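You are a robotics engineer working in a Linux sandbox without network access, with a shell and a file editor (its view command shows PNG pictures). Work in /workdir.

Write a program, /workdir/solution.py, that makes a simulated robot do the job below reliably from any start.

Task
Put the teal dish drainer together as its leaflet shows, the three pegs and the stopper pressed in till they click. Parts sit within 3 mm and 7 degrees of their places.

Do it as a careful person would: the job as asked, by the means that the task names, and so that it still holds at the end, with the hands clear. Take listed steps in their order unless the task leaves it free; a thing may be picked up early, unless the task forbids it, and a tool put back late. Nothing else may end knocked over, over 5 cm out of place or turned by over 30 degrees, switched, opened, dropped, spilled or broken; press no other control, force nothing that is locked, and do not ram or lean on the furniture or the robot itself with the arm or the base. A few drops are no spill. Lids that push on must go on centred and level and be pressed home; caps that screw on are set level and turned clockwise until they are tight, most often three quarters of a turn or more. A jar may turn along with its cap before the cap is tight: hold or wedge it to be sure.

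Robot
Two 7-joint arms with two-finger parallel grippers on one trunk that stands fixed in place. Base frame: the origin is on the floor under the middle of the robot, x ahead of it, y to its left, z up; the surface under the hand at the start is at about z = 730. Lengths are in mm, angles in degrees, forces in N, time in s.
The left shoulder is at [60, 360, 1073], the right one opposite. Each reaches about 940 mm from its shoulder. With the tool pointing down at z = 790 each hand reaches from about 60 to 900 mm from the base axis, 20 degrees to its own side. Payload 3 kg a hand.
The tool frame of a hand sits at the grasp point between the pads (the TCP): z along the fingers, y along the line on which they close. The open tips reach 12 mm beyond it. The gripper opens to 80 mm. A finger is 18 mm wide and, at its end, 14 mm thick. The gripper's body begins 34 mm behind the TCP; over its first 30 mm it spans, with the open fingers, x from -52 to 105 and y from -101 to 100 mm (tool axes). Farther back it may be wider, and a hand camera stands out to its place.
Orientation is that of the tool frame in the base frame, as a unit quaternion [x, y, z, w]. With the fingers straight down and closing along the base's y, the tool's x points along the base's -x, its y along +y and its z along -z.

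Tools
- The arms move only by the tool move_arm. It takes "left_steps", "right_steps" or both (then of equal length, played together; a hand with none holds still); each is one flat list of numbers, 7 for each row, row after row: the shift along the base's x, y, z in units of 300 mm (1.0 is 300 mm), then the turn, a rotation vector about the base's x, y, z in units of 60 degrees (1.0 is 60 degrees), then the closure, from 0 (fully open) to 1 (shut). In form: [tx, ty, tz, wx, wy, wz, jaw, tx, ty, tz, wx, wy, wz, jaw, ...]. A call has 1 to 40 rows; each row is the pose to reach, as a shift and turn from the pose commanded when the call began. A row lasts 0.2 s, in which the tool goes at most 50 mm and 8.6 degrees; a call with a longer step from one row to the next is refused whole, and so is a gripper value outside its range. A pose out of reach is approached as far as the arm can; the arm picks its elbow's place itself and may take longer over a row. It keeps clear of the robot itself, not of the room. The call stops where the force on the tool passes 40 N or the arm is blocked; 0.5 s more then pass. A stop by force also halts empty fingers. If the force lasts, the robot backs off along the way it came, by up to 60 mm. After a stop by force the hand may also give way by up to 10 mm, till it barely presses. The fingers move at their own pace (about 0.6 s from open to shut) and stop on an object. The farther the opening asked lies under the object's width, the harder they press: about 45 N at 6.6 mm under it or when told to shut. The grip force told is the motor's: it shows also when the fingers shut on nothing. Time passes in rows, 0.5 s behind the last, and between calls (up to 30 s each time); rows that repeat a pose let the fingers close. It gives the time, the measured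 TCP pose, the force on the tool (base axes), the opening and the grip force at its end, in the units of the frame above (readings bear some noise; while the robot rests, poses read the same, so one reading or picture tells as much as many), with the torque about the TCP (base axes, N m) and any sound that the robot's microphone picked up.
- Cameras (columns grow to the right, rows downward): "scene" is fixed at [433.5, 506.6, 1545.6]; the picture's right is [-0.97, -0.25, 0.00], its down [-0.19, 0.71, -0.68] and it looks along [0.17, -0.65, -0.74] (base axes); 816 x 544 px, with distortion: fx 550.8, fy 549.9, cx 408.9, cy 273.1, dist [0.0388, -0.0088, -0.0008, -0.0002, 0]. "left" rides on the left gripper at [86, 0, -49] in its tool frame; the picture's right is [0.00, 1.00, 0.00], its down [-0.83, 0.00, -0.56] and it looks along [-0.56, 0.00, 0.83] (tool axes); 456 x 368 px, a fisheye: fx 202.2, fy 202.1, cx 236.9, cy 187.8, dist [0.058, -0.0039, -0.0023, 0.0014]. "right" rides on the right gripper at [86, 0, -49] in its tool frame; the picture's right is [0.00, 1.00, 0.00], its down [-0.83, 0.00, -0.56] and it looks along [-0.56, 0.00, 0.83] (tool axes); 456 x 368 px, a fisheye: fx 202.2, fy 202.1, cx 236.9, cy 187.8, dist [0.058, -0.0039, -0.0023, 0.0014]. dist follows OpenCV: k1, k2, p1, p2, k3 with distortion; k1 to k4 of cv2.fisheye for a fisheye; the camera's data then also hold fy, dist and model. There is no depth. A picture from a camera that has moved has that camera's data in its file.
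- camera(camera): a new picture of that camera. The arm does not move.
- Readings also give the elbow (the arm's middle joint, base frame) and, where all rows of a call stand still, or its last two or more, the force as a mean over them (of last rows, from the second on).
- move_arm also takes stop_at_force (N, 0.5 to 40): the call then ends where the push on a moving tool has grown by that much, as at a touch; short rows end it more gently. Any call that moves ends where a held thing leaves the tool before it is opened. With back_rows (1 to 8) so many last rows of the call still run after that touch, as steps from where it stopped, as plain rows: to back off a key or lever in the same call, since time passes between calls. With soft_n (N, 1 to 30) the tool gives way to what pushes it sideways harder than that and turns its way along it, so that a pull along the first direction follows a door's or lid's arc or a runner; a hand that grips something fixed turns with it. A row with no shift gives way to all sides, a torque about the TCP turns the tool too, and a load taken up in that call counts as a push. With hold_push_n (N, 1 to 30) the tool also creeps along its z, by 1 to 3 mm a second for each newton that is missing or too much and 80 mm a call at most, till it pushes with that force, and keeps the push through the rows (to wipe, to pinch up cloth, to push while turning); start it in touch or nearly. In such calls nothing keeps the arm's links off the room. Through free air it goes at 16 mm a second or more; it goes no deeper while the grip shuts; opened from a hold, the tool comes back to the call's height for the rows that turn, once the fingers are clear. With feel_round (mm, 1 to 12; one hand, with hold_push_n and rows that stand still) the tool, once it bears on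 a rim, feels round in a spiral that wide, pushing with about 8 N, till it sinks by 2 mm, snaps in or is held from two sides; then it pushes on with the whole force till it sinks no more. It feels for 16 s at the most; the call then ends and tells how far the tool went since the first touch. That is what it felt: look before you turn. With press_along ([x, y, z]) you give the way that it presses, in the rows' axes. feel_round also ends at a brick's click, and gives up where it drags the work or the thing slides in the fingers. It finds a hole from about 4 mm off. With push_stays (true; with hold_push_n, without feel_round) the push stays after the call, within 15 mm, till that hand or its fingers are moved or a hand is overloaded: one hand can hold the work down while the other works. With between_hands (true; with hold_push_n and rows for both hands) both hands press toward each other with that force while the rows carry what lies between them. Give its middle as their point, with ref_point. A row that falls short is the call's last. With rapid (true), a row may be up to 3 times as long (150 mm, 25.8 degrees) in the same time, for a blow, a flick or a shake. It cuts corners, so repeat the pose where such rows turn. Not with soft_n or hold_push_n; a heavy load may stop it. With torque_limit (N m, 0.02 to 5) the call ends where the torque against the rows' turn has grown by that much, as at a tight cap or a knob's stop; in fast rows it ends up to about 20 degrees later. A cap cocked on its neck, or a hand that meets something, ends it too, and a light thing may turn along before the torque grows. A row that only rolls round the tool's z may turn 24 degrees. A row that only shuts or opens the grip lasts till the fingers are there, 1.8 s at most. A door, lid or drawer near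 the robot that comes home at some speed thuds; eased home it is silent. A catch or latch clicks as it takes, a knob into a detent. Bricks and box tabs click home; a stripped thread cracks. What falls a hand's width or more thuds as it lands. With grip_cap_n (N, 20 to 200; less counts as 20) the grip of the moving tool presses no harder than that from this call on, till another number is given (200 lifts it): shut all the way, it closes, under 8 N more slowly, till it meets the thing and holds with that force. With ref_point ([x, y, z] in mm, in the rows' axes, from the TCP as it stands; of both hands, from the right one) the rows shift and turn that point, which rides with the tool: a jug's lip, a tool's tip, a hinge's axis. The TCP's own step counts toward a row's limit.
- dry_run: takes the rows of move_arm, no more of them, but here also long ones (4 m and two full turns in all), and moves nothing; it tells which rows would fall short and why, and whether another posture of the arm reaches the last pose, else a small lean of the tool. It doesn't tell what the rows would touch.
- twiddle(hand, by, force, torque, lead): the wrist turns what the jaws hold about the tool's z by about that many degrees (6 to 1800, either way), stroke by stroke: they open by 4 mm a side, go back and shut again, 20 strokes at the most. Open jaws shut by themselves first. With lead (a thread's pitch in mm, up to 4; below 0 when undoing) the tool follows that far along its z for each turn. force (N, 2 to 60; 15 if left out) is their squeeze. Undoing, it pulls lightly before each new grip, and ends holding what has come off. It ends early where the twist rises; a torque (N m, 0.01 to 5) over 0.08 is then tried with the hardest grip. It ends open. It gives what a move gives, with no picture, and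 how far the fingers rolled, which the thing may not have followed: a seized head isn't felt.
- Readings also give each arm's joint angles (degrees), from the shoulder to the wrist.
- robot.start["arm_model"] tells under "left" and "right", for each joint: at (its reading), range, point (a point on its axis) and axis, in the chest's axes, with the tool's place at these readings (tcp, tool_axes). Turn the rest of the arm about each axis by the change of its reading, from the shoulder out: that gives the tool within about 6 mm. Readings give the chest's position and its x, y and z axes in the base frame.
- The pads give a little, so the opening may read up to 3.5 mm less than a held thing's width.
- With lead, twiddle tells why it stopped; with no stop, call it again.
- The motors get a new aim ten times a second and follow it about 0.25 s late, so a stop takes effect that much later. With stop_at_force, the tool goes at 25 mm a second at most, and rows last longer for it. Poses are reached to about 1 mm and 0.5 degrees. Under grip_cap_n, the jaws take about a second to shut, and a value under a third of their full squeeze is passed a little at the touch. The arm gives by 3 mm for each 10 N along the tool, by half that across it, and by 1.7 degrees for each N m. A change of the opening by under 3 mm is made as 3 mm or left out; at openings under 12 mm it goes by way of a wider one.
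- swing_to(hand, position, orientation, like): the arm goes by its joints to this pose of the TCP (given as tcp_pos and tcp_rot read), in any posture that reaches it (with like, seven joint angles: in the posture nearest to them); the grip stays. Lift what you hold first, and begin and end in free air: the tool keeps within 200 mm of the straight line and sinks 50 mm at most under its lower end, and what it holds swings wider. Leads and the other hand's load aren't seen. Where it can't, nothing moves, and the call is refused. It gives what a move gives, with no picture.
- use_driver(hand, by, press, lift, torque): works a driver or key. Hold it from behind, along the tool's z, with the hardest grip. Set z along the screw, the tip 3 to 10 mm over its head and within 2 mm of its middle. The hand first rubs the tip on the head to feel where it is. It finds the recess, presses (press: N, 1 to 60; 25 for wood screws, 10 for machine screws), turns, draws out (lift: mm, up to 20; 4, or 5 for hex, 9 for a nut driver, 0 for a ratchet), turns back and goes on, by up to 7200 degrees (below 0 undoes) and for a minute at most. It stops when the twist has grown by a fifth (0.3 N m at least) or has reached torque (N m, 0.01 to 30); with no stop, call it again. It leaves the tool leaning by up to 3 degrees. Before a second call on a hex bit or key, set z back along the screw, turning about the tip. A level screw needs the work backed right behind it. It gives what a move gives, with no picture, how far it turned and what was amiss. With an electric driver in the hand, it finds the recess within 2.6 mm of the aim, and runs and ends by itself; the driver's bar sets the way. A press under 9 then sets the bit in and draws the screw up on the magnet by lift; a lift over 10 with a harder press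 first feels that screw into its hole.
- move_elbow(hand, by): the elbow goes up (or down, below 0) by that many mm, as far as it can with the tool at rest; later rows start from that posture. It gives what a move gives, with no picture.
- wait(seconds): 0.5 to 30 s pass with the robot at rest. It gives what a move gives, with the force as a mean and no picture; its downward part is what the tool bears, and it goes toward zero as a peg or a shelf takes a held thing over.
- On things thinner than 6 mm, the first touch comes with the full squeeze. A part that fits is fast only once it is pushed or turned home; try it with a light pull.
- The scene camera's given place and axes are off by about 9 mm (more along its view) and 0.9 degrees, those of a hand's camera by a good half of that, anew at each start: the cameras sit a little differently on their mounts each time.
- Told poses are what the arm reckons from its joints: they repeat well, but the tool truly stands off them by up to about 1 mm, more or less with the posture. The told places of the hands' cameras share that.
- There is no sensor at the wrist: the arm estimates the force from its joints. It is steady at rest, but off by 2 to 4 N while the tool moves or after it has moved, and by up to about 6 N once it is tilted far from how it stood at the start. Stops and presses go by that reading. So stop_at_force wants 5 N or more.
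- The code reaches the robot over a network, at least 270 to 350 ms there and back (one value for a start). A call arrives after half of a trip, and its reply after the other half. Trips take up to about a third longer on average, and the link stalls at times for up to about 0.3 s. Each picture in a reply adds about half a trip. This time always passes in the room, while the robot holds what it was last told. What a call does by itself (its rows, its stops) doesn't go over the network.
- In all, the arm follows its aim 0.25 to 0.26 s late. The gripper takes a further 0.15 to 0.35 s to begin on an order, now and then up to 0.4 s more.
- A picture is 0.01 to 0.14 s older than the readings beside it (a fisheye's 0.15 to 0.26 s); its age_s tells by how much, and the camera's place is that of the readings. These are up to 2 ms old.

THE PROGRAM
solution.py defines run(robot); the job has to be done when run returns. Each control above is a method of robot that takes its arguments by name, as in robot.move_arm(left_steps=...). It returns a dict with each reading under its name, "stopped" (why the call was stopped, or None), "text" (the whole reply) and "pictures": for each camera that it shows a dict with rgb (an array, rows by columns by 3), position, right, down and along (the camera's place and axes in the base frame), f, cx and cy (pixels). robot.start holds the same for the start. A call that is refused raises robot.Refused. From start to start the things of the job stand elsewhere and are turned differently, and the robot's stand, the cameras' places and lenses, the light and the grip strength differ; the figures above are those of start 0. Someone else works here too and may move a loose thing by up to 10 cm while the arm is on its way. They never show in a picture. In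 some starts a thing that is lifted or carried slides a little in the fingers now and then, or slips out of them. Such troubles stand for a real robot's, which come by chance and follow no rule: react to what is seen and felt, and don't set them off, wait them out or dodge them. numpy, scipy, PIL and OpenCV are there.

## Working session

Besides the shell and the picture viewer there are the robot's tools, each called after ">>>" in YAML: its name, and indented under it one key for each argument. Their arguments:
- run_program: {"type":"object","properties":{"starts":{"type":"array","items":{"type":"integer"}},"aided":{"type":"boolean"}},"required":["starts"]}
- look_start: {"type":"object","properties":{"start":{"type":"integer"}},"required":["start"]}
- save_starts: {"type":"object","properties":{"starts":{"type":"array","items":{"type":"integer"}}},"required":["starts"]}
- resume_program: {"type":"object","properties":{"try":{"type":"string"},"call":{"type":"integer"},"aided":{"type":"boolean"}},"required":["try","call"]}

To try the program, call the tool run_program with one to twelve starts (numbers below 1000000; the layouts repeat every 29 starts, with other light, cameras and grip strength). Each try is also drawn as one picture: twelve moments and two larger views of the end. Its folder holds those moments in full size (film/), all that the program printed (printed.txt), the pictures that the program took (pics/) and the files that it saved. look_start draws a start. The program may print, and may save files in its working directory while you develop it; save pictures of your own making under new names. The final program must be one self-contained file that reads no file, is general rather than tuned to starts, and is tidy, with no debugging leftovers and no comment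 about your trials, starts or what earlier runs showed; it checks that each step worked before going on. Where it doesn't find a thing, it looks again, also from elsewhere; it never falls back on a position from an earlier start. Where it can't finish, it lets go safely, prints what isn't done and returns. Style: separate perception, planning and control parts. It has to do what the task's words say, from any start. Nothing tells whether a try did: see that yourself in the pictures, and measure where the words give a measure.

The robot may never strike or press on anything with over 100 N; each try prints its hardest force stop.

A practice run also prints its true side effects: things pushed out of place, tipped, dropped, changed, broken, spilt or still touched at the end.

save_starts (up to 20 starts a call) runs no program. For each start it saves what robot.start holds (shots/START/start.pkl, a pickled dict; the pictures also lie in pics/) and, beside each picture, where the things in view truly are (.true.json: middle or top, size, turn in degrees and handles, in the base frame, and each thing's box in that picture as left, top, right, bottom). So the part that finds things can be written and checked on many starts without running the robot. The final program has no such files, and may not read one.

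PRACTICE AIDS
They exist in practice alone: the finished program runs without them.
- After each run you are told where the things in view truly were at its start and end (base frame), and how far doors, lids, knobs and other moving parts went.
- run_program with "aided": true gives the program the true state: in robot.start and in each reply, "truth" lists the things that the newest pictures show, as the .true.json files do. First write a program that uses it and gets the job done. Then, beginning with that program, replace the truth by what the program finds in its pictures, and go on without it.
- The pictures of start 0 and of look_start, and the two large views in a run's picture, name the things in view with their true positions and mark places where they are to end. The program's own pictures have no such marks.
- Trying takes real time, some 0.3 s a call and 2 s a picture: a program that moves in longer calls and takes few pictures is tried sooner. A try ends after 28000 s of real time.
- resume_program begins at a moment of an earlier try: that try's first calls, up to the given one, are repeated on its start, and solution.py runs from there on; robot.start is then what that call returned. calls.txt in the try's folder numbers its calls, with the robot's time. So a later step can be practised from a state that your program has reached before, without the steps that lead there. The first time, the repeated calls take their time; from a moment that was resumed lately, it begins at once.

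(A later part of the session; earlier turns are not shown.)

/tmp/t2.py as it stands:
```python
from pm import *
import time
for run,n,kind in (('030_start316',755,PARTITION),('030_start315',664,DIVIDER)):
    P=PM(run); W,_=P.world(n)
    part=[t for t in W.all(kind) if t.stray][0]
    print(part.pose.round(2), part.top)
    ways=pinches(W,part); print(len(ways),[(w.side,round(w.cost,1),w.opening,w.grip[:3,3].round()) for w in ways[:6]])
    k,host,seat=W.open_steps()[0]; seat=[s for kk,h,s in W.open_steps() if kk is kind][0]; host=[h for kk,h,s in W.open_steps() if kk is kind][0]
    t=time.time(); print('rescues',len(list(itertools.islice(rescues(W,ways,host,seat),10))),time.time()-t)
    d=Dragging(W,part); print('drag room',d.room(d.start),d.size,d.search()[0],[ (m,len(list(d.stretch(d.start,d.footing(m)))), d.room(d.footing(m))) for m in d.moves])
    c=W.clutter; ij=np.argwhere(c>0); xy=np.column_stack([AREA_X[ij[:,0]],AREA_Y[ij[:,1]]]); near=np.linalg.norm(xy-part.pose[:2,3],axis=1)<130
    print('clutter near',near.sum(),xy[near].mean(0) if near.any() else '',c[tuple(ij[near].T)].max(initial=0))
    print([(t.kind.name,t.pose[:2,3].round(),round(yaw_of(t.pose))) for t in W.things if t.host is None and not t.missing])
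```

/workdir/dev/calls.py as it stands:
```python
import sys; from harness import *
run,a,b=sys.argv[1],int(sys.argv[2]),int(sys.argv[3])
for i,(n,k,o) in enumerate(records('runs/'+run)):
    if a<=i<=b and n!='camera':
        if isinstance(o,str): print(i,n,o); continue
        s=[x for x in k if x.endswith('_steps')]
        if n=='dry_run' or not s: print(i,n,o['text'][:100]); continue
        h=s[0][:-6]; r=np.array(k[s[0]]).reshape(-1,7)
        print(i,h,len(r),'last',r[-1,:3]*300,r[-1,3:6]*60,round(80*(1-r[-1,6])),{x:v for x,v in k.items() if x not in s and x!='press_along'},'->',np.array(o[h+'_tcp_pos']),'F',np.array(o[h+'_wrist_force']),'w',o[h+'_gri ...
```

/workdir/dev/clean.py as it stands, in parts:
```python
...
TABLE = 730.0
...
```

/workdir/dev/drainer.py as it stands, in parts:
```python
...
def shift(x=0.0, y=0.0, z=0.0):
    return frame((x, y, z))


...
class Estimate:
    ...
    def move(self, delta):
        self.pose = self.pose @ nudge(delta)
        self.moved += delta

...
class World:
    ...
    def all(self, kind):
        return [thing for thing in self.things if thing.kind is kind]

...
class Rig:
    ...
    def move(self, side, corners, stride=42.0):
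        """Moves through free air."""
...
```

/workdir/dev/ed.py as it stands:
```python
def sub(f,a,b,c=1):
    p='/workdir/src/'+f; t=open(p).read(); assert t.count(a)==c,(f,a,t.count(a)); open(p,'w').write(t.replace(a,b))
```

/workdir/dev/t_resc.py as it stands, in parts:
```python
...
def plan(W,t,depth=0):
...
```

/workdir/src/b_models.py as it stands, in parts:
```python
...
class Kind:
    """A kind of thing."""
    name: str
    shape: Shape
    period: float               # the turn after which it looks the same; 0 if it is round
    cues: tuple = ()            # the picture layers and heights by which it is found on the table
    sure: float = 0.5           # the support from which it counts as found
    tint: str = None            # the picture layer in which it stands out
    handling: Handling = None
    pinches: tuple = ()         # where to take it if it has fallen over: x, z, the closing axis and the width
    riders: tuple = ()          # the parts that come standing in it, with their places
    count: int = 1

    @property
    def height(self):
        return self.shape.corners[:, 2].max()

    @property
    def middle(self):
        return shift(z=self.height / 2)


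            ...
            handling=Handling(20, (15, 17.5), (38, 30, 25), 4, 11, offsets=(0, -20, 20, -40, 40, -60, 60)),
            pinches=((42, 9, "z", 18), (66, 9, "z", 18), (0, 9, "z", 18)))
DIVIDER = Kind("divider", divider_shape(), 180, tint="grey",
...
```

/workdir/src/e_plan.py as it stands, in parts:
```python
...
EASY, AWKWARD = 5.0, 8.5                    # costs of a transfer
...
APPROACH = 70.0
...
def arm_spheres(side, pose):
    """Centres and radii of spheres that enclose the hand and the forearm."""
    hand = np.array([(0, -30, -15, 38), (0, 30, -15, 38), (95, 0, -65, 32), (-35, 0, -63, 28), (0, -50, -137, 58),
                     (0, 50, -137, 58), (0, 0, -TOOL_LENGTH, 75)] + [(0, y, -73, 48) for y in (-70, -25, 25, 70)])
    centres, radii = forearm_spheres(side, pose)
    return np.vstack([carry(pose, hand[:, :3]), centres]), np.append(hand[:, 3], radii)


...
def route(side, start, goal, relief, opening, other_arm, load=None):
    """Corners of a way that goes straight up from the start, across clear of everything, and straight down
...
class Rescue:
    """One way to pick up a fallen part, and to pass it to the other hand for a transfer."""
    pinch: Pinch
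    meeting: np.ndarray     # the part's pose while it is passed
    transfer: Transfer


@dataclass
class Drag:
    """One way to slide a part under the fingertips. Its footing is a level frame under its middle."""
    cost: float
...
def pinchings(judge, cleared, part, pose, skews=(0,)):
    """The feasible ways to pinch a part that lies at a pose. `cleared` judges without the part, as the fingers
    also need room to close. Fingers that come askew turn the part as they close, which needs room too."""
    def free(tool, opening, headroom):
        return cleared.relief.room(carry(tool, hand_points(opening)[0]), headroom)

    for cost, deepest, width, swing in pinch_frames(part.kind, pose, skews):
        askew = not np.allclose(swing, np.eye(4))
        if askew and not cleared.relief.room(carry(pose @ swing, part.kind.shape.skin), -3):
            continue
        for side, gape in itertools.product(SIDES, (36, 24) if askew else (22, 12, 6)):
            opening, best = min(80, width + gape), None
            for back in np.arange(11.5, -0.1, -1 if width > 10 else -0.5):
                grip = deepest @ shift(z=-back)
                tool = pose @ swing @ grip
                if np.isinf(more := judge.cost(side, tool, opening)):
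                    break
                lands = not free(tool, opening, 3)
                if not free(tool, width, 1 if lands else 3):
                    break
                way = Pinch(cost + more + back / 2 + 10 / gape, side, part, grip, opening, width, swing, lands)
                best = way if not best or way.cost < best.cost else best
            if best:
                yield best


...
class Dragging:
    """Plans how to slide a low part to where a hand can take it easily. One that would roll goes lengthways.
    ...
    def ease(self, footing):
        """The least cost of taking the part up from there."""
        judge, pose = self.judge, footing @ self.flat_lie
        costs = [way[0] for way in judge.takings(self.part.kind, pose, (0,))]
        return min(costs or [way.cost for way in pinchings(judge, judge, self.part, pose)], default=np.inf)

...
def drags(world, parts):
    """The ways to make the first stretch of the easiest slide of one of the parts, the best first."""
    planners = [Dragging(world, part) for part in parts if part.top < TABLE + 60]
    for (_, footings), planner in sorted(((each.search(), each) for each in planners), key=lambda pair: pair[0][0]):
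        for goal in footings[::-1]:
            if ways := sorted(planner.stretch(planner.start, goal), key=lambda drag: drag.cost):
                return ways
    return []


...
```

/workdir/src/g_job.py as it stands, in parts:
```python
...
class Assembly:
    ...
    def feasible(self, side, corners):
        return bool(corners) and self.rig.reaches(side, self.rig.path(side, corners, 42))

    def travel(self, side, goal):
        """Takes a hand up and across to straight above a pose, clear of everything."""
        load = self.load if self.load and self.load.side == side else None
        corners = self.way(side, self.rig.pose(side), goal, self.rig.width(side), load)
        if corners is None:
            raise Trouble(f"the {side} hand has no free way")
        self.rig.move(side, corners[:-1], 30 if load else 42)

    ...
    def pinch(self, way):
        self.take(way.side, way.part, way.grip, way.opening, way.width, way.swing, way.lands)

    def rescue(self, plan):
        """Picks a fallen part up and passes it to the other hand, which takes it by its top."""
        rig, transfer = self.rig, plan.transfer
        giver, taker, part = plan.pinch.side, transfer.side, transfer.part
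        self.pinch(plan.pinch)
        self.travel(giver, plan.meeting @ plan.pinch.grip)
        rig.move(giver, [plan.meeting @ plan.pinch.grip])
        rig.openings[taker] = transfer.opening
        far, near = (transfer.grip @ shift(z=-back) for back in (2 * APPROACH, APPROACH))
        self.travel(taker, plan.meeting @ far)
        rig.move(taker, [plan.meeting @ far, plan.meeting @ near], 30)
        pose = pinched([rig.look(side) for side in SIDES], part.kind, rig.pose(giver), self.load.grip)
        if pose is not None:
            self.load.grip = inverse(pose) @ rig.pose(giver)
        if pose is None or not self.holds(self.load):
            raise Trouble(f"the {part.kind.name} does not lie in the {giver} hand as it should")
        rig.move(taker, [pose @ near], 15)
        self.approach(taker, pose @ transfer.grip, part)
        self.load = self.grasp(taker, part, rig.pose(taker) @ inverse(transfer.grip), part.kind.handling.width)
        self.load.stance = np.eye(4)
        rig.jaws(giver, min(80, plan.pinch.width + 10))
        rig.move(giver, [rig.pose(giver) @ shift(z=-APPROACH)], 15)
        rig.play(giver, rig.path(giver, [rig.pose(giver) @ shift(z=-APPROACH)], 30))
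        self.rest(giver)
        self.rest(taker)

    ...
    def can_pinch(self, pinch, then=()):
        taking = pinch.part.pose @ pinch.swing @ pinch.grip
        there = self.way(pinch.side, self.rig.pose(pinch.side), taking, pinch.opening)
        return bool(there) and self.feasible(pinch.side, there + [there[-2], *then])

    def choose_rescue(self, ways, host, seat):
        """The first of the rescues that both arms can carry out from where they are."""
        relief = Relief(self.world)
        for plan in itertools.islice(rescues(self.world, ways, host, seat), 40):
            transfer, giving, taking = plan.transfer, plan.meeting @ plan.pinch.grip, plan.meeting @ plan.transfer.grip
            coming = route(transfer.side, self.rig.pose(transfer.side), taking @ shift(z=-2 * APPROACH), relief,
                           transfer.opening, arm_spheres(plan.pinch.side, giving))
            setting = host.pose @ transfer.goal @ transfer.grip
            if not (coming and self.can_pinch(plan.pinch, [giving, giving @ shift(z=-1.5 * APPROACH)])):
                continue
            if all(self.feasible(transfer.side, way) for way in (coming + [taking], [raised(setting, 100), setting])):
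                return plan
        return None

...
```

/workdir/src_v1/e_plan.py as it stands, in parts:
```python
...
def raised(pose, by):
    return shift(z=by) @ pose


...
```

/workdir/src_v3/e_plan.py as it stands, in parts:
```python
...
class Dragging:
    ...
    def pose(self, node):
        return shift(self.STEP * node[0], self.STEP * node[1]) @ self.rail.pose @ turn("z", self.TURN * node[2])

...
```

>>> run_program:
  starts: [300,301,302,305,312,315,316,317,318]
  aided: true

```text
start 300: the program ran to its end; ended at 632 s after 249 calls; force stops 0; side effects: none; picture: runs/034_start300/film.png
truly, at the start (base frame, mm): drainer base middle [592.0, -16.0, 740.0], turned -162.0 degrees; bamboo rail middle [878.0, 244.0, 739.0], turned 48.0 degrees; bamboo rail middle [825.0, 27.0, 739.0], turned -70.0 degrees; plate divider middle [593.0, 216.0, 778.0], turned -69.0 degrees; plate divider middle [630.0, 231.0, 778.0], turned -69.0 degrees; plate divider middle [668.0, 245.0, 778.0], turned -69.0 degrees; plate divider middle [705.0, 259.0, 778.0], turned -69.0 degrees; plate divider middle [742.0, 274.0, 778.0], turned -69.0 degrees; cutlery cup middle [488.0, -328.0, 772.0], turned 58.0 degrees; cup partition middle [786.0, -327.0, 786.0], turned -95.0 degrees; brush pot middle [679.0, -245.0, 760.0], turned 157.0 degrees; glass peg middle [816.0, -142.0, 783.0], turned -88.0 degrees; glass peg middle [818.0, -187.0, 783.0], turned -88.0 degrees; glass peg middle [819.0, -232.0, 783.0], turned -88.0 degrees; drain stopper middle [688.0, -310.0, 739.0], turned 142.0 degrees; tube seal middle [495.0, 745.0, 747.0], turned -90.0 degrees
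truly, at the end (base frame, mm): drainer base middle [592.0, -16.0, 740.0], turned -162.0 degrees; bamboo rail middle [878.0, 244.0, 739.0], turned 48.0 degrees; bamboo rail middle [825.0, 27.0, 739.0], turned -70.0 degrees; plate divider middle [593.0, 216.0, 778.0], turned -69.0 degrees; plate divider middle [630.0, 231.0, 778.0], turned -69.0 degrees; plate divider middle [668.0, 245.0, 778.0], turned -69.0 degrees; plate divider middle [705.0, 259.0, 778.0], turned -69.0 degrees; plate divider middle [742.0, 274.0, 778.0], turned -69.0 degrees; cutlery cup middle [515.0, -102.0, 779.0], turned 18.0 degrees; cup partition middle [515.0, -101.0, 791.0], turned 18.0 degrees; brush pot middle [678.0, -247.0, 760.0], turned 157.0 degrees; glass peg middle [816.0, -142.0, 783.0], turned -88.0 degrees; glass peg middle [818.0, -187.0, 783.0], turned -88.0 degrees; glass peg middle [819.0, -232.0, 783.0], turned -88.0 degrees; drain stopper middle [688.0, -310.0, 739.0], turned 142.0 degrees; valve cover middle [570.0, -505.0, 749.0], turned -90.0 degrees
81 206s Looking again, as it was dropped for a test.
249 632s The drainer is together.

start 301: the program ran to its end; ended at 782 s after 300 calls; force stops 0; side effects: none; picture: runs/034_start301/film.png
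truly, at the start (base frame, mm): drainer base middle [640.0, -30.0, 740.0], turned -90.0 degrees; bamboo rail middle [424.0, 51.0, 739.0], turned -105.0 degrees; bamboo rail middle [789.0, -12.0, 739.0], turned 83.0 degrees; plate divider middle [606.0, 216.0, 778.0], turned -93.0 degrees; plate divider middle [646.0, 214.0, 778.0], turned -93.0 degrees; plate divider middle [686.0, 212.0, 778.0], turned -93.0 degrees; plate divider middle [726.0, 210.0, 778.0], turned -93.0 degrees; plate divider middle [766.0, 208.0, 778.0], turned -93.0 degrees; cutlery cup middle [604.0, -264.0, 772.0], turned -74.0 degrees; cup partition middle [760.0, -331.0, 786.0], turned -99.0 degrees; brush pot middle [465.0, -225.0, 760.0], turned -111.0 degrees; glass peg middle [798.0, -145.0, 783.0], turned -89.0 degrees; glass peg middle [799.0, -190.0, 783.0], turned -89.0 degrees; glass peg middle [800.0, -235.0, 783.0], turned -89.0 degrees; drain stopper middle [698.0, -284.0, 739.0], turned 63.0 degrees; divider block middle [686.0, 212.0, 741.0], turned -93.0 degrees
truly, at the end (base frame, mm): drainer base middle [640.0, -30.0, 740.0], turned -90.0 degrees; bamboo rail middle [424.0, 51.0, 739.0], turned -105.0 degrees; bamboo rail middle [789.0, -12.0, 739.0], turned 83.0 degrees; plate divider middle [606.0, 216.0, 778.0], turned -93.0 degrees; plate divider middle [646.0, 214.0, 778.0], turned -93.0 degrees; plate divider middle [686.0, 212.0, 778.0], turned -93.0 degrees; plate divider middle [726.0, 210.0, 778.0], turned -93.0 degrees; plate divider middle [766.0, 208.0, 778.0], turned -93.0 degrees; cutlery cup middle [698.0, -130.0, 779.0], turned -90.0 degrees; cup partition middle [760.0, -331.0, 786.0], turned -99.0 degrees; brush pot middle [621.0, -130.0, 767.0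], turned 22.0 degrees; glass peg middle [798.0, -145.0, 783.0], turned -89.0 degrees; glass peg middle [799.0, -190.0, 783.0], turned -89.0 degrees; glass peg middle [800.0, -235.0, 783.0], turned -89.0 degrees; drain stopper middle [698.0, -284.0, 739.0], turned 63.0 degrees; valve cover middle [570.0, -505.0, 749.0], turned -90.0 degrees
56 147s Looking again, as it was dropped for a test.
191 515s Looking again, as it was dropped for a test.
300 782s The drainer is together.

start 302: the program ran to its end; ended at 2614 s after 980 calls; force stops 1, the hardest at 40 N; side effects: none; picture: runs/034_start302/film.png
truly, at the start (base frame, mm): drainer base middle [616.0, 29.0, 740.0], turned 175.0 degrees; bamboo rail middle [678.0, -256.0, 739.0], turned 85.0 degrees; bamboo rail middle [826.0, 121.0, 739.0], turned -83.0 degrees; plate divider middle [571.0, 222.0, 778.0], turned -73.0 degrees; plate divider middle [609.0, 234.0, 778.0], turned -73.0 degrees; plate divider middle [647.0, 246.0, 778.0], turned -73.0 degrees; plate divider middle [685.0, 258.0, 778.0], turned -73.0 degrees; plate divider middle [723.0, 269.0, 778.0], turned -73.0 degrees; cutlery cup middle [490.0, -326.0, 772.0], turned -72.0 degrees; cup partition middle [754.0, -309.0, 786.0], turned -73.0 degrees; brush pot middle [401.0, -175.0, 760.0], turned -11.0 degrees; glass peg middle [821.0, -109.0, 783.0], turned -81.0 degrees; glass peg middle [828.0, -154.0, 783.0], turned -81.0 degrees; glass peg middle [835.0, -198.0, 783.0], turned -81.0 degrees; drain stopper middle [866.0, -298.0, 739.0], turned 1.0 degrees; slotted block middle [754.0, -309.0, 743.0], turned -73.0 degrees
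truly, at the end (base frame, mm): drainer base middle [616.0, 29.0, 740.0], turned 175.0 degrees; bamboo rail middle [661.0, -65.0, 747.0], turned -3.0 degrees; bamboo rail middle [796.0, 189.0, 739.0], turned -67.0 degrees; plate divider middle [571.0, 222.0, 778.0], turned -73.0 degrees; plate divider middle [609.0, 234.0, 778.0], turned -73.0 degrees; plate divider middle [647.0, 246.0, 778.0], turned -73.0 degrees; plate divider middle [685.0, 258.0, 778.0], turned -73.0 degrees; plate divider middle [723.0, 269.0, 778.0], turned -73.0 degrees; cutlery cup middle [490.0, -326.0, 772.0], turned -72.0 degrees; cup partition middle [754.0, -309.0, 786.0], turned -73.0 degrees; brush pot middle [401.0, -175.0, 760.0], turned -11.0 degrees; glass peg middle [821.0, -109.0, 783.0], turned -81.0 degrees; glass peg middle [828.0, -154.0, 783.0], turned -81.0 degrees; glass peg middle [835.0, -198.0, 783.0], turned -81.0 degrees; drain stopper middle [866.0, -298.0, 739.0], turned 1.0 degrees; valve cover middle [570.0, -505.0, 749.0], turned -90.0 degrees
58 153s Looking again, as it was dropped for a test.
193 513s Looking again, as no hand can get at the rail.
329 877s Looking again, as no hand can get at the rail.
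473 1266s Looking again, as no hand can get at the rail.
609 1624s Looking again, as no hand can get at the rail.
745 1988s Looking again, as no hand can get at the rail.
882 2346s Looking again, as no hand can get at the rail.
979 2610s Looking again, as the rail did not follow the fingers.
980 2614s Not built in: rail, rail

start 305: the program ran to its end; ended at 1594 s after 617 calls; force stops 0; side effects: none; picture: runs/034_start305/film.png
truly, at the start (base frame, mm): drainer base middle [475.0, 78.0, 740.0], turned -29.0 degrees; bamboo rail middle [772.0, 148.0, 739.0], turned 103.0 degrees; bamboo rail middle [847.0, 235.0, 739.0], turned -89.0 degrees; plate divider middle [625.0, 336.0, 778.0], turned -89.0 degrees; plate divider middle [665.0, 336.0, 778.0], turned -89.0 degrees; plate divider middle [705.0, 337.0, 778.0], turned -89.0 degrees; plate divider middle [745.0, 338.0, 778.0], turned -89.0 degrees; plate divider middle [785.0, 338.0, 778.0], turned -89.0 degrees; cutlery cup middle [597.0, -257.0, 772.0], turned 110.0 degrees; cup partition middle [691.0, -178.0, 786.0], turned -99.0 degrees; brush pot middle [708.0, -262.0, 760.0], turned -161.0 degrees; glass peg middle [830.0, 22.0, 783.0], turned -92.0 degrees; glass peg middle [828.0, -23.0, 783.0], turned -92.0 degrees; glass peg middle [826.0, -68.0, 783.0], turned -92.0 degrees; drain stopper middle [788.0, -205.0, 739.0], turned 135.0 degrees; divider block middle [705.0, 337.0, 741.0], turned -89.0 degrees
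truly, at the end (base frame, mm): drainer base middle [473.0, 78.0, 740.0], turned -30.0 degrees; bamboo rail middle [772.0, 148.0, 739.0], turned 103.0 degrees; bamboo rail middle [847.0, 235.0, 739.0], turned -89.0 degrees; plate divider middle [625.0, 336.0, 778.0], turned -89.0 degrees; plate divider middle [665.0, 336.0, 778.0], turned -89.0 degrees; plate divider middle [705.0, 337.0, 778.0], turned -89.0 degrees; plate divider middle [745.0, 338.0, 778.0], turned -89.0 degrees; plate divider middle [785.0, 338.0, 778.0], turned -89.0 degrees; cutlery cup middle [597.0, -257.0, 772.0], turned 110.0 degrees; cup partition middle [691.0, -178.0, 786.0], turned -99.0 degrees; brush pot middle [708.0, -262.0, 760.0], turned -161.0 degrees; glass peg middle [830.0, 22.0, 783.0], turned -92.0 degrees; glass peg middle [828.0, -23.0, 783.0], turned -92.0 degrees; glass peg middle [826.0, -68.0, 783.0], turned -92.0 degrees; drain stopper middle [534.0, -42.0, 746.0], turned -24.0 degrees; valve cover middle [570.0, -405.0, 749.0], turned -90.0 degrees
53 152s Looking again, as it was dropped for a test.
174 469s Looking again, as the right hand has no free way.
280 758s Looking again, as a part slipped out of the left hand.
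379 1029s Looking again, as a part slipped out of the left hand.
617 1594s The drainer is together.

start 312: the program ran to its end; ended at 666 s after 256 calls; force stops 0; side effects: none; picture: runs/034_start312/film.png
truly, at the start (base frame, mm): drainer base middle [625.0, -36.0, 740.0], turned -87.0 degrees; bamboo rail middle [778.0, 65.0, 739.0], turned -84.0 degrees; bamboo rail middle [838.0, 55.0, 739.0], turned 81.0 degrees; plate divider middle [455.0, 208.0, 778.0], turned -77.0 degrees; plate divider middle [494.0, 217.0, 778.0], turned -77.0 degrees; plate divider middle [533.0, 225.0, 778.0], turned -77.0 degrees; plate divider middle [572.0, 234.0, 778.0], turned -77.0 degrees; plate divider middle [611.0, 243.0, 778.0], turned -77.0 degrees; cutlery cup middle [501.0, -320.0, 772.0], turned -170.0 degrees; cup partition middle [711.0, -331.0, 786.0], turned -92.0 degrees; brush pot middle [675.0, -423.0, 760.0], turned -169.0 degrees; glass peg middle [843.0, -142.0, 783.0], turned -93.0 degrees; glass peg middle [840.0, -187.0, 783.0], turned -93.0 degrees; glass peg middle [838.0, -231.0, 783.0], turned -93.0 degrees; drain stopper middle [731.0, -237.0, 739.0], turned -102.0 degrees; divider block middle [533.0, 225.0, 741.0], turned -77.0 degrees
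truly, at the end (base frame, mm): drainer base middle [624.0, -37.0, 740.0], turned -87.0 degrees; bamboo rail middle [778.0, 65.0, 739.0], turned -84.0 degrees; bamboo rail middle [838.0, 55.0, 739.0], turned 81.0 degrees; plate divider middle [455.0, 208.0, 778.0], turned -77.0 degrees; plate divider middle [494.0, 217.0, 778.0], turned -77.0 degrees; plate divider middle [533.0, 225.0, 778.0], turned -77.0 degrees; plate divider middle [572.0, 234.0, 778.0], turned -77.0 degrees; plate divider middle [611.0, 243.0, 778.0], turned -77.0 degrees; cutlery cup middle [501.0, -320.0, 772.0], turned -170.0 degrees; cup partition middle [711.0, -331.0, 786.0], turned -92.0 degrees; brush pot middle [675.0, -423.0, 760.0], turned -169.0 degrees; glass peg middle [560.0, -73.0, 785.0], turned -101.0 degrees; glass peg middle [556.0, -1.0, 785.0], turned 34.0 degrees; glass peg middle [552.0, 71.0, 785.0], turned -87.0 degrees; drain stopper middle [731.0, -237.0, 739.0], turned -102.0 degrees; valve cover middle [570.0, -505.0, 749.0], turned -90.0 degrees
80 210s Looking again, as it was dropped for a test.
256 665s The drainer is together.

start 315: the program ran to its end; ended at 1296 s after 525 calls; force stops 0; side effects: none; picture: runs/034_start315/film.png
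truly, at the start (base frame, mm): drainer base middle [581.0, 27.0, 740.0], turned 172.0 degrees; bamboo rail middle [780.0, 50.0, 739.0], turned -92.0 degrees; bamboo rail middle [834.0, 132.0, 739.0], turned 97.0 degrees; plate divider middle [574.0, 257.0, 778.0], turned -88.0 degrees; plate divider middle [614.0, 258.0, 778.0], turned -88.0 degrees; plate divider middle [654.0, 260.0, 778.0], turned -88.0 degrees; plate divider middle [693.0, 262.0, 778.0], turned -88.0 degrees; plate divider middle [733.0, 263.0, 778.0], turned -88.0 degrees; cutlery cup middle [495.0, -221.0, 772.0], turned 20.0 degrees; cup partition middle [776.0, -338.0, 786.0], turned -121.0 degrees; brush pot middle [621.0, -263.0, 760.0], turned -141.0 degrees; glass peg middle [705.0, -151.0, 783.0], turned -67.0 degrees; glass peg middle [723.0, -193.0, 783.0], turned -67.0 degrees; glass peg middle [740.0, -234.0, 783.0], turned -67.0 degrees; drain stopper middle [876.0, -275.0, 739.0], turned -91.0 degrees; divider block middle [654.0, 260.0, 741.0], turned -88.0 degrees
truly, at the end (base frame, mm): drainer base middle [582.0, 27.0, 740.0], turned 172.0 degrees; bamboo rail middle [623.0, -51.0, 746.0], turned -8.0 degrees; bamboo rail middle [635.0, 28.0, 746.0], turned 172.0 degrees; plate divider middle [684.0, -20.0, 782.0], turned -98.0 degrees; plate divider middle [657.0, -16.0, 782.0], turned -98.0 degrees; plate divider middle [573.0, -4.0, 782.0], turned -98.0 degrees; plate divider middle [629.0, -12.0, 782.0], turned -98.0 degrees; plate divider middle [601.0, -8.0, 782.0], turned 82.0 degrees; cutlery cup middle [495.0, -221.0, 772.0], turned 20.0 degrees; cup partition middle [776.0, -338.0, 786.0], turned -121.0 degrees; brush pot middle [621.0, -263.0, 760.0],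 turned -141.0 degrees; glass peg middle [705.0, -151.0, 783.0], turned -67.0 degrees; glass peg middle [723.0, -193.0, 783.0], turned -67.0 degrees; glass peg middle [740.0, -234.0, 783.0], turned -67.0 degrees; drain stopper middle [876.0, -275.0, 739.0], turned -91.0 degrees; valve cover middle [570.0, -505.0, 749.0], turned -90.0 degrees
142 350s Looking again, as it was dropped for a test.
255 644s Looking again, as the fingers did not close on the divider.
525 1296s The drainer is together.

start 316: the program ran to its end; ended at 525 s after 208 calls; force stops 0; side effects: none; picture: runs/034_start316/film.png
truly, at the start (base frame, mm): drainer base middle [628.0, 39.0, 740.0], turned -83.0 degrees; bamboo rail middle [778.0, 154.0, 739.0], turned 91.0 degrees; bamboo rail middle [835.0, 114.0, 739.0], turned -89.0 degrees; plate divider middle [567.0, 287.0, 778.0], turned -76.0 degrees; plate divider middle [606.0, 296.0, 778.0], turned -76.0 degrees; plate divider middle [645.0, 306.0, 778.0], turned -76.0 degrees; plate divider middle [684.0, 315.0, 778.0], turned -76.0 degrees; plate divider middle [722.0, 325.0, 778.0], turned -76.0 degrees; cutlery cup middle [501.0, -198.0, 772.0], turned 43.0 degrees; cup partition middle [710.0, -255.0, 786.0], turned -110.0 degrees; brush pot middle [622.0, -179.0, 760.0], turned -53.0 degrees; glass peg middle [817.0, -83.0, 783.0], turned -103.0 degrees; glass peg middle [807.0, -127.0, 783.0], turned -103.0 degrees; glass peg middle [796.0, -171.0, 783.0], turned -103.0 degrees; drain stopper middle [770.0, -337.0, 739.0], turned 19.0 degrees; slotted block middle [710.0, -255.0, 743.0], turned -110.0 degrees
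truly, at the end (base frame, mm): drainer base middle [628.0, 39.0, 740.0], turned -83.0 degrees; bamboo rail middle [778.0, 154.0, 739.0], turned 91.0 degrees; bamboo rail middle [835.0, 114.0, 739.0], turned -89.0 degrees; plate divider middle [567.0, 287.0, 778.0], turned -76.0 degrees; plate divider middle [606.0, 296.0, 778.0], turned -76.0 degrees; plate divider middle [645.0, 306.0, 778.0], turned -76.0 degrees; plate divider middle [684.0, 315.0, 778.0], turned -76.0 degrees; plate divider middle [722.0, 325.0, 778.0], turned -76.0 degrees; cutlery cup middle [698.0, -53.0, 779.0], turned 98.0 degrees; cup partition middle [698.0, -52.0, 791.0], turned -82.0 degrees; brush pot middle [622.0, -179.0, 760.0], turned -53.0 degrees; glass peg middle [817.0, -83.0, 783.0], turned -103.0 degrees; glass peg middle [807.0, -127.0, 783.0], turned -103.0 degrees; glass peg middle [796.0, -171.0, 783.0], turned -103.0 degrees; drain stopper middle [770.0, -337.0, 739.0], turned 19.0 degrees; valve cover middle [570.0, -455.0, 749.0], turned -90.0 degrees
83 218s Looking again, as it was dropped for a test.
208 524s The drainer is together.

start 317: the program ran to its end; ended at 1117 s after 441 calls; force stops 0; side effects: none; picture: runs/034_start317/film.png
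truly, at the start (base frame, mm): drainer base middle [552.0, -96.0, 740.0], turned -30.0 degrees; bamboo rail middle [778.0, 35.0, 739.0], turned -101.0 degrees; bamboo rail middle [842.0, 65.0, 739.0], turned -94.0 degrees; plate divider middle [616.0, 235.0, 778.0], turned -87.0 degrees; plate divider middle [656.0, 237.0, 778.0], turned -87.0 degrees; plate divider middle [696.0, 239.0, 778.0], turned -87.0 degrees; plate divider middle [736.0, 241.0, 778.0], turned -87.0 degrees; plate divider middle [776.0, 243.0, 778.0], turned -87.0 degrees; cutlery cup middle [604.0, -327.0, 772.0], turned 119.0 degrees; cup partition middle [777.0, -336.0, 786.0], turned -89.0 degrees; brush pot middle [510.0, -331.0, 760.0], turned 158.0 degrees; glass peg middle [813.0, -98.0, 783.0], turned -105.0 degrees; glass peg middle [801.0, -142.0, 783.0], turned -105.0 degrees; glass peg middle [790.0, -185.0, 783.0], turned -105.0 degrees; drain stopper middle [708.0, -360.0, 739.0], turned -133.0 degrees; divider block middle [696.0, 239.0, 741.0], turned -87.0 degrees
truly, at the end (base frame, mm): drainer base middle [552.0, -96.0, 740.0], turned -29.0 degrees; bamboo rail middle [778.0, 35.0, 739.0], turned -101.0 degrees; bamboo rail middle [842.0, 65.0, 739.0], turned -94.0 degrees; plate divider middle [616.0, 235.0, 778.0], turned -87.0 degrees; plate divider middle [656.0, 237.0, 778.0], turned -87.0 degrees; plate divider middle [696.0, 239.0, 778.0], turned -87.0 degrees; plate divider middle [736.0, 241.0, 778.0], turned -87.0 degrees; plate divider middle [776.0, 243.0, 778.0], turned -87.0 degrees; cutlery cup middle [604.0, -327.0, 772.0], turned 119.0 degrees; cup partition middle [777.0, -336.0, 786.0], turned -89.0 degrees; brush pot middle [510.0, -331.0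, 760.0], turned 158.0 degrees; glass peg middle [547.0, -169.0, 785.0], turned 3.0 degrees; glass peg middle [484.0, -134.0, 785.0], turned -105.0 degrees; glass peg middle [422.0, -98.0, 785.0], turned -54.0 degrees; drain stopper middle [708.0, -360.0, 739.0], turned -133.0 degrees; valve cover middle [570.0, -505.0, 749.0], turned -90.0 degrees
56 150s Looking again, as it was dropped for a test.
250 638s Looking again, as it was dropped for a test.
441 1117s The drainer is together.

start 318: the program ran to its end; ended at 1118 s after 428 calls; force stops 0; side effects: none; picture: runs/034_start318/film.png
truly, at the start (base frame, mm): drainer base middle [640.0, 20.0, 740.0], turned -90.0 degrees; bamboo rail middle [778.0, 153.0, 739.0], turned -89.0 degrees; bamboo rail middle [818.0, 129.0, 739.0], turned -90.0 degrees; plate divider middle [493.0, 291.0, 778.0], turned -105.0 degrees; plate divider middle [532.0, 280.0, 778.0], turned -105.0 degrees; plate divider middle [571.0, 270.0, 778.0], turned -105.0 degrees; plate divider middle [609.0, 259.0, 778.0], turned -105.0 degrees; plate divider middle [648.0, 249.0, 778.0], turned -105.0 degrees; cutlery cup middle [544.0, -240.0, 772.0], turned 113.0 degrees; cup partition middle [686.0, -229.0, 786.0], turned -50.0 degrees; brush pot middle [912.0, -266.0, 760.0], turned -59.0 degrees; glass peg middle [828.0, -74.0, 783.0], turned -94.0 degrees; glass peg middle [825.0, -119.0, 783.0], turned -94.0 degrees; glass peg middle [822.0, -164.0, 783.0], turned -94.0 degrees; drain stopper middle [609.0, -170.0, 739.0], turned 127.0 degrees; divider block middle [571.0, 270.0, 741.0], turned -105.0 degrees
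truly, at the end (base frame, mm): drainer base middle [640.0, 21.0, 740.0], turned -90.0 degrees; bamboo rail middle [778.0, 153.0, 739.0], turned -89.0 degrees; bamboo rail middle [818.0, 129.0, 739.0], turned -90.0 degrees; plate divider middle [493.0, 291.0, 778.0], turned -105.0 degrees; plate divider middle [532.0, 280.0, 778.0], turned -105.0 degrees; plate divider middle [571.0, 270.0, 778.0], turned -105.0 degrees; plate divider middle [609.0, 259.0, 778.0], turned -105.0 degrees; plate divider middle [648.0, 249.0, 778.0], turned -105.0 degrees; cutlery cup middle [698.0, -79.0, 779.0], turned 90.0 degrees; cup partition middle [698.0, -78.0, 791.0], turned -90.0 degrees; brush pot middle [912.0, -266.0, 760.0], turned -59.0 degrees; glass peg middle [828.0, -74.0, 783.0], turned -94.0 degrees; glass peg middle [825.0, -119.0, 783.0], turned -94.0 degrees; glass peg middle [822.0, -164.0, 783.0], turned -94.0 degrees; drain stopper middle [609.0, -170.0, 739.0], turned 127.0 degrees; valve cover middle [570.0, -455.0, 749.0], turned -90.0 degrees
81 201s Looking again, as it was dropped for a test.
146 366s Looking again, as no hand can get at the partition.
209 550s Looking again, as no hand can get at the partition.
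273 729s Looking again, as no hand can get at the partition.
428 1117s The drainer is together.
```

```bash
cd /workdir; for s in 305 318 315 300 316; do python3 dev/summ.py 034 $s | sed 's/.*DROPPED/DROPPED/; s/PRINT Looking again, as//g; s/  */ /g' | cut -c1-1500; done
```

```text
DROPPED stopper at [537.5 -41.9 880.5] @53 it was dropped for a test. @160 NOTE find stopper [0.95] [504.6 -4.5 755.5] [ 140.3 -112.7 -0. ] |163 RES l4.9 @174 the right hand has no free way. @252 NOTE find stopper [0.05, 1.02] [ 420.6 -111.7 748. ] [180. 0.1 0. ] |255 RES r4.5 @270 NOTE meet ([(0.7), (0.66), (0.68), (0.5), (0.32)], (0.45)) [ 0.1 -0.9 0.2] [-0.9 -2.9 -0. @280 heard thud, thud @280 STOP stopped in row 5 (left hand): the held thing left the tool; the commanded pose is now @280 a part slipped out of the left hand. @349 NOTE find stopper [0.88] [503.7 199.5 749.3] [171. -27.2 6. ] |352 RES r7.3 @355 stopper 0.54 [-0.3 -1.2 0. ] @367 NOTE meet ([(0.67), (0.62), (0.63), (0.53), (0.36)], (0.51)) [ 0.7 -0.9 1.1] [ 3.2 -6.3 @379 STOP stopped in row 8 (left hand): the held thing left the tool; the commanded pose is now @379 a part slipped out of the left hand. @531 NOTE find stopper [0.14, 0.76] [511.1 23.2 749.5] [-68. 70.1 68. ] |534 RES r7.5 @548 NOTE meet ([(0.7), (0.66), (0.67), (0.54), (0.5)], (0.65)) [ 1.4 -2. 3.5] [-9.4 -1.4 0. weak0.34 t3.3 p0.9 placed 0.53 sto [0.2 0.2 0.8] [-0.3 -0. 0. ] @617 PRINT The drainer is together. @617 cpu 334 mem 511 

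DROPPED partition at [ 688.4 -204. 931.9] @81 it was dropped for a test. @146 NOTE find partition [0.75] [ 708.5 -213.2 731.5] [45.2 97.8 97.8] @146 no hand can get at the partition. @209 NOTE find partition [0.75] [ 708.6 -213.6 731.5] [45. 98. 98.] @209 no hand can get at the partition. @273 NOTE find partition [0.73] [ 708.4 -213.3 731.5] [45. 97.9 97.9] @273 no hand can get at the partition. @336 NOTE find partition [0.03, 0.74] [ 708.2 -212.7 731.5] [45.4 97.6 97.6] |339 RES r9.6 @353 NOTE meet ([0.55, 0.28, 0.31, 0.38, 0.25], 0.62) [ 0.9 -1.1 6. ] [-1.4 -2.6 -1.3] t76.2 t-0.1 p-0.2 @428 PRINT The drainer is together. @428 cpu 291 mem 427 

DROPPED divider at [661.1 115.6 925.6] @142 it was dropped for a test. @247 NOTE find divider [0.15, 0.08, 0.08, 0.8] [685.4 143.5 746.9] [ 60.2 -73.1 -54.1] |248 REL l6.3 @251 divider 0.54 [ 0.3 -0. -0. ] @255 the fingers did not close on the divider. @359 NOTE find divider [0.19, 0.08, 0.8] [684.2 141.9 747. ] [ 59.4 -73.9 -55. ] |362 RES l15.6 @377 NOTE meet ([0.7, 0.27, 0.37, 0.3, 0.33], 0.42) [1.4 1.7 1.6] [ 3.4 0.3 -1.9] t-1.6 p-1.8 |405 div l3.8 @408 divider block 0.67 [ 5.8 -2.1 -0. ] t-0.1 p-0.1 |432 div l3.4 t-0.2 p-0.2 placed 0.78 div [-0.1 -0. -2.4] [0.2 0.2 0.1] |458 div l3.1 t-0.2 p-0.3 @525 PRINT The drainer is together. @525 cpu 263 mem 477 

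DROPPED partition at [ 649.5 -214.2 931.9] @81 it was dropped for a test. @145 NOTE find partition [0.73] [ 568.8 -431.1 731.5] [-88.8 17. -17. ] |146 REL r9.6 |167 RES r7.0 @181 NOTE meet ([0.71, 0.68, 0.68, 0.23, 0.23], 0.58) [-0.6 1.6 1.1] [0.2 0.1 0.2] SLID1@196(0.65,0.75 [0. 0.5 3.2]) t0.7 p0.6 @249 PRINT The drainer is together. @249 cpu 129 mem 392 

DROPPED partition at [698.4 -51.8 911.2] @83 it was dropped for a test. @167 NOTE find partition [0.66] [697.4 -51.8 741.1] [ 0.4 0.7 97.4] @208 PRINT The drainer is together. @208 cpu 120 mem 366 
```

```bash
cd /workdir && ./py dev/calls.py 034_start305 271 280 | cut -c1-200; ./py dev/calls.py 034_start305 368 379 | cut -c1-200; sed -i "s/(('030_start316',755,PARTITION),('030_start315',664,DIVIDER))/(('034_start318',210,PARTITION),('034_start302',330,RAIL))/" /tmp/t2.py; ./py /tmp/t2.py
```

```text
271 left 2 last [-3.2  0.5  5.4] [ 2.4 -0.1  3. ] 44 {} -> [ 516.2   91.4 1004.4] F [0.1 1.9 2. ] w 44.0  
272 left 15 last [  3.4 -69.4  -3.1] [-0.3 -0.  -0.2] 44 {'stop_at_force': 7.0} -> [ 520.1   22.  1002.2] F [-2.4  1.6  0.3] w 44.0  
273 left 5 last [0. 0. 0.] [0. 0. 0.] 0 {} -> [ 520.1   22.2 1002.3] F [-2.4  1.7  0.3] w 22.5  
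274 right 5 last [0. 0. 0.] [0. 0. 0.] 34 {} -> [519.9   6.5 999.8] F [ 3.7 -2.1 -0.6] w 34.0  
275 right 6 last [  0.4 -70.   -0.1] [0. 0. 0.] 34 {} -> [520.4 -63.5 999.8] F [ 2.5 -2.4 -0.8] w 34.0  
276 right 4 last [  0.5 -70.    0.1] [0. 0. 0.] 34 {} -> [ 520.6 -133.9 1000. ] F [ 3.6 -1.9 -0.9] w 34.0  
277 right 22 last [ -67.1 -281.3   49.8] [-77.6 -42.4  45.3] 34 {} -> [ 453.5 -415.3 1049.7] F [-0.8  0.5 -0.8] w 34.0  
278 right 2 last [ -3.5 -14.7   0.3] [-2.6 -3.9  2.8] 34 {} -> [ 450.2 -429.9 1050.2] F [ 0.8  0.  -0.3] w 34.0  
279 left 19 last [-70.1 407.7  47.9] [85.2 24.6 21.8] 0 {} -> [ 450.6  430.3 1049.5] F [-0.7 -0.6 -1. ] w 22.0  
280 left 20 last [  86.2 -472.5 -168.5] [-0.3  0.1 30.7] 0 {} -> [ 464.   351.4 1020.9] F [-0.5  1.2  0.3] w 0.0 thud, thud stopped in row 5 (left hand): the held thing left the tool; 
368 left 3 last [10.1 -0.2  2.4] [ 2.4  0.5 -7. ] 44 {} -> [ 528.7   91.2 1005.6] F [-2.7  0.5  0.2] w 43.8  
369 left 16 last [ -6.9 -69.8  -5. ] [-0.1 -0.  -0.1] 44 {'stop_at_force': 7.0} -> [ 521.8   21.1 1001. ] F [-0.9  0.8 -0.4] w 43.8  
370 left 5 last [0. 0. 0.] [0. 0. 0.] 0 {} -> [ 521.8   21.3 1000.9] F [-0.5  0.9  0. ] w 22.5  
371 right 5 last [0. 0. 0.] [0. 0. 0.] 34 {} -> [ 519.2    2.8 1000.8] F [ 2.8 -2.7 -2.2] w 34.0  
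372 right 6 last [ -1.8 -69.9   2.2] [0. 0. 0.] 34 {} -> [ 517.2  -67.3 1002.1] F [ 4.1 -2.7 -0.7] w 34.0  
373 right 4 last [ -1.7 -69.9   2.2] [0. 0. 0.] 34 {} -> [ 516.  -137.1 1004.3] F [ 3.3 -2.1 -0.7] w 34.0  
374 right 22 last [ -62.7 -278.3   45.7] [-76.9 -40.3  47.1] 34 {} -> [ 452.7 -415.  1050.9] F [ 0.4  0.2 -0.6] w 34.0  
375 right 3 last [ -2.7 -15.   -0.9] [-2.3 -3.9  3. ] 34 {} -> [ 450.3 -430.3 1049.4] F [-0.7 -0.6 -0.2] w 34.0  
376 swing_to time_s: 1017.5
left_tcp_pos: [521.6, 20.9, 1000.9]
left_tcp_rot: [0.223, 0.699, -0.666, 0.137]
left_
377 left 20 last [-71.6 409.1  49.1] [85.  17.5 28.5] 0 {} -> [ 450.4  430.5 1049.8] F [-0.8 -0.3  0.3] w 21.8  
378 left 20 last [  86.5 -472.5 -168.8] [-0.1  0.2 30.8] 0 {} -> [536.5 -42.8 880.9] F [-1.6  0.  -0.6] w 21.8  
379 left 22 last [   0.4    0.8 -104.9] [ 0.  -0.1 -0. ] 0 {'stop_at_force': 7.0} -> [537.1 -41.5 845.6] F [-0.3  0.   1.1] w 0.0  stopped in row 8 (left hand): the held thing left the tool; 
[[  -0.7    0.     0.8  708.6]
 [   0.8   -0.     0.7 -213.6]
 [   0.     1.     0.   731.5]
 [   0.     0.     0.     1. ]] 733.000036149582
0 []
rescues 0 0.06592106819152832
drag room 4 (np.float64(50.00000008529379), np.float64(3.000022902274965)) inf [((-1, -1, 0), 0, 0), ((-1, 0, 0), 0, 0), ((-1, 1, 0), 0, 0), ((0, -1, 0), 0, 0), ((0, 1, 0), 0, 0), ((1, -1, 0), 0, 0), ((1, 0, 0), 0, 0), ((1, 1, 0), 0, 0), ((0, 0, -1), 0, 0), ((0, 0, 1), 0, 1)]
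clutter near 0  0.0
[('base', array([641.,  21.]), -90), ('brush pot', array([ 913., -266.]), 0), ('divider block', array([571., 271.]), 75), ('slotted block', array([ 686., -229.]), 130), ('partition', array([ 709., -214.]), 131), ('rail', array([779., 154.]), 91), ('rail', array([819., 129.]), 90), ('peg block', array([ 825., -119.]), -94), ('stopper', array([ 610., -170.]), 0), ('leaflet', array([876.,  55.]), -90)]
[[ -1.    0.   -0.1 661.6]
 [  0.1   0.   -1.  -56. ]
 [  0.   -1.   -0.  747.5]
 [  0.    0.    0.    1. ]] 757.5002934819203
0 []
rescues 0 0.05340147018432617
drag room 4 (np.float64(86.00000593913846), np.float64(27.50024678365019)) inf [((-1, -1, 0), 0, 0), ((-1, 0, 0), 0, 0), ((-1, 1, 0), 0, 0), ((0, -1, 0), 0, 0), ((0, 1, 0), 0, 0), ((1, -1, 0), 0, 0), ((1, 0, 0), 346, 2), ((1, 1, 0), 0, 0), ((0, 0, -1), 0, 0), ((0, 0, 1), 0, 0)]
clutter near 0  0.0
[('base', array([616.,  29.]), 175), ('cutlery cup', array([ 489., -326.]), 108), ('brush pot', array([ 400., -175.]), 0), ('divider block', array([646., 245.]), -73), ('slotted block', array([ 753., -310.]), -73), ('rail', array([807., 208.]), 115), ('rail', array([662., -56.]), 177), ('peg block', array([ 828., -154.]), -81), ('stopper', array([ 865., -298.]), 0), ('leaflet', array([875., -16.]), -90)]
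```

```bash
cd /workdir && cat > /tmp/e4.py <<'EOF'
from ed import sub
sub('b_models.py','''    riders: tuple = ()  ''','''    shortfall: float = 0.0      # by how much the fingertips may stay short of such a place, if the sides are flat
    riders: tuple = ()  ''')
sub('b_models.py','''pinches=((42, 9, "z", 18), (66, 9, "z", 18), (0, 9, "z", 18)))''','''pinches=((42, 9, "z", 18), (66, 9, "z", 18), (0, 9, "z", 18), (0, 9, "y", 20)), shortfall=5)''')
sub('e_plan.py','np.arange(11.5, -0.1,','np.arange(11.5 + part.kind.shortfall, -0.1,')
sub('e_plan.py','''    transfer: Transfer


@dataclass
class Drag''','''    transfer: Transfer
    coming: list = None     # the corners of the other hand's way to the meeting


@dataclass
class Drag''')
sub('g_job.py','''        far, near = (transfer.grip @ shift(z=-back) for back in (2 * APPROACH, APPROACH))
        self.travel(taker, plan.meeting @ far)
        rig.move(taker, [plan.meeting @ far, plan.meeting @ near], 30)
''','''        near = transfer.grip @ shift(z=-APPROACH)
        rig.move(taker, plan.coming + [plan.meeting @ near], 30)
''')
sub('g_job.py','''            coming = route(transfer.side, self.rig.pose(transfer.side), taking @ shift(z=-2 * APPROACH), relief,
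                           transfer.opening, arm_spheres(plan.pinch.side, giving))
            setting = host.pose @ transfer.goal @ transfer.grip
            if not (coming and self.can_pinch(plan.pinch, [giving, giving @ shift(z=-1.5 * APPROACH)])):
                continue
            if all(self.feasible(transfer.side, way) for way in (coming + [taking], [raised(setting, 100), setting])):
                return plan
''','''            plan.coming = route(transfer.side, self.rig.pose(transfer.side), taking @ shift(z=-2 * APPROACH), relief,
                                transfer.opening, arm_spheres(plan.pinch.side, giving))
            setting = host.pose @ transfer.goal @ transfer.grip
            if (plan.coming and self.can_pinch(plan.pinch, [giving, giving @ shift(z=-1.5 * APPROACH)])
                    and self.feasible(transfer.side, plan.coming + [taking])
                    and self.feasible(transfer.side, [raised(setting, 100), setting])):
                return plan
''')
EOF
./py /tmp/e4.py && python3 build.py && export OMP_NUM_THREADS=1 && ./py /tmp/t2.py 2>&1 | grep -v "^\[\|^ \[\|drag room"; cat dev/t_resc.py | head -40; python3 dev/summ.py 034 302 | cut -c1-1500
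```

```text
0 []
rescues 0 0.06391143798828125
clutter near 0  0.0
24 [('right', np.float64(10.3), 30, array([-42., -15.,   9.])), ('right', np.float64(10.3), 30, array([-42., -15.,   9.])), ('right', np.float64(10.3), 30, array([-66., -15.,   9.])), ('right', np.float64(10.8), 30, array([-66., -15.,   9.])), ('left', np.float64(11.1), 30, array([-42., -15.,   9.])), ('left', np.float64(11.1), 30, array([-42., -15.,   9.]))]
rescues 10 1.194608211517334
clutter near 0  0.0
"""recovery plans for saved worlds with a stray part (mirrors Assembly.fetch)"""
from tools import *
import drainer
def plan(W,t,depth=0):
    k,host,seat=[s for s in W.open_steps() if s[0] is t.kind][0]
    def way(side,a,b,op,load=None):
        pts=carry(inverse(load),k.shape.skin) if load is not None else None
        return route(side,a,b,Relief(W,[t] if load is not None else ()),op,arm_spheres(other(side),rest_pose(other(side))),pts)
    for tr in itertools.islice(transfers(W,[t],host,seat),10):
        a,b=t.pose@tr.grip,host.pose@tr.goal@tr.grip
        if way(tr.side,rest_pose(tr.side),a,tr.opening) and way(tr.side,a,b,k.handling.width,tr.grip): return 'T'
    ways=pinches(W,t); ok=lambda p:way(p.side,rest_pose(p.side),t.pose@p.swing@p.grip,p.opening); sk=lambda p:'' if np.allclose(p.swing,np.eye(4)) else 's'
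    for p in itertools.islice(rescues(W,ways,host,seat),40):
        tr=p.transfer
        if ok(p.pinch) and route(tr.side,rest_pose(tr.side),p.meeting@tr.grip@shift(z=-2*APPROACH),Relief(W),tr.opening,arm_spheres(p.pinch.side,p.meeting@p.pinch.grip)): return 'R'+sk(p.pinch)
    if depth>2: return 'X'
    p=next(filter(ok,ways[:15]),None)
    if p:
        st=t.pose@p.swing; t.lose(); S=list(itertools.islice(free_spots(W,p.side,t,p.grip,st),40))
        q=next((q for q in S if can_be_brought(W,Thing(k,q),host,seat)),None)
        if q is None: return 'M'+sk(p)+f'X{len(S)}'
        t.place=q; return 'M'+sk(p)+plan(W,t,depth+1)
    for d in drags(W,[t])[:10]:
        if way(d.side,rest_pose(d.side),t.pose@d.footing@d.touch,d.opening):
            t.place=d.goal@inverse(d.footing); return 'D'+plan(W,t,depth+1)
    return 'X'
if __name__=='__main__':
    for f in sys.argv[1:]:
        W=load_world(f); t=[t for t in W.things if t.stray][0]; t0=time.time()
        print(f[-11:-4],t.kind.name,round(tilt_of(t.pose)),plan(W,t),f'{time.time()-t0:.0f}s',flush=True)
034_start302  |47 rai r5.1 @57 heard thud @58 NOTE DROPPED rail at [681.5 -49.1 876.2] @58 PRINT Looking again, as it was dropped for a test. @121 NOTE find rail [0.16, 0.14, 0.75] [661.4 -55.5 747.5] [  -3.4 -125.7  125.7] |122 DRA l3.0 @132 rail 0.84 [-0.2 2.4 0. ] |134 DRA l1.4 |146 DRA l1.5 |158 DRA l1.2 |170 DRA l1.4 |182 DRA l1.7 @193 PRINT Looking again, as no hand can get at the rail. @257 NOTE find rail [0.27, 0.16, 0.12, 0.72] [661.6 -56.  747.5] [  -3.6 -125.6  125.6] |258 DRA l1.4 |270 DRA l3.2 |282 DRA l1.4 |294 DRA l3.2 |306 DRA l1.4 |318 DRA l3.2 @329 PRINT Looking again, as no hand can get at the rail. @395 NOTE find rail [0.27, 0.15, 0.13, 0.68] [661.5 -56.  747.5] [  -3.4 -125.7  125.7] |396 DRA l3.2 |410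 DRA l3.2 |424 DRA l3.2 |438 DRA l3.2 |450 DRA l1.4 @460 rail 0.86 [ 4.2 -0.1 -0. ] |462 DRA l3.3 @472 rail 0.85 [-2.2 1.4 0. ] @473 PRINT Looking again, as no hand can get at the rail. @537 NOTE find rail [0.7] [661.5 -55.9 747.5] [  -3.5 -125.6  125.6] |538 DRA l1.6 |550 DRA l3.3 @560 rail 0.8 [10.7 -6.8 0. ] |562 DRA l3.3 |574 DRA l3.4 |586 DRA l1.3 |598 DRA l4.1 @609 PRINT Looking again, as no hand can get at the rail. @673 NOTE find rail [0.27, 0.17, 0.12, 0.71] [661.5 -56.2 747.5] [  -3.5 -125.7  125.7] |674 DRA l4.8 |686 DRA l1.2 @696 rail 0.87 [-2.7 1.6 -0. ] |698 DRA l1.4 |710 DRA l1.7 |722 DRA l1.4 @732 rail 0.86 [ 4. -3.3 -0. ] |734 DRA l2.8 @744 rail 0.84 [-2.5 1.7 0. ] @745 PRINT Looking again, as no hand can get at the rail. @810 NOTE find rail
```

```bash
cd /workdir && cat > /tmp/e5.py <<'EOF'
from ed import sub
sub('e_plan.py','''    planners = [Dragging(world, part) for part in parts if part.top < TABLE + 60]
''','''    planners = [Dragging(world, part) for part in parts if part.top < TABLE + 60]
    planners = [planner for planner in planners if planner.ease(planner.start) > EASY / 2]
''')
EOF
./py /tmp/e5.py && python3 build.py && awk 'length>120{print FILENAME": "FNR}' dev/clean.py; rm -rf src_v9; cp -r src src_v9; echo "{}" > dev/drops.txt; cp dev/sol_dev.py solution.py
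```

```text
(no output)
```

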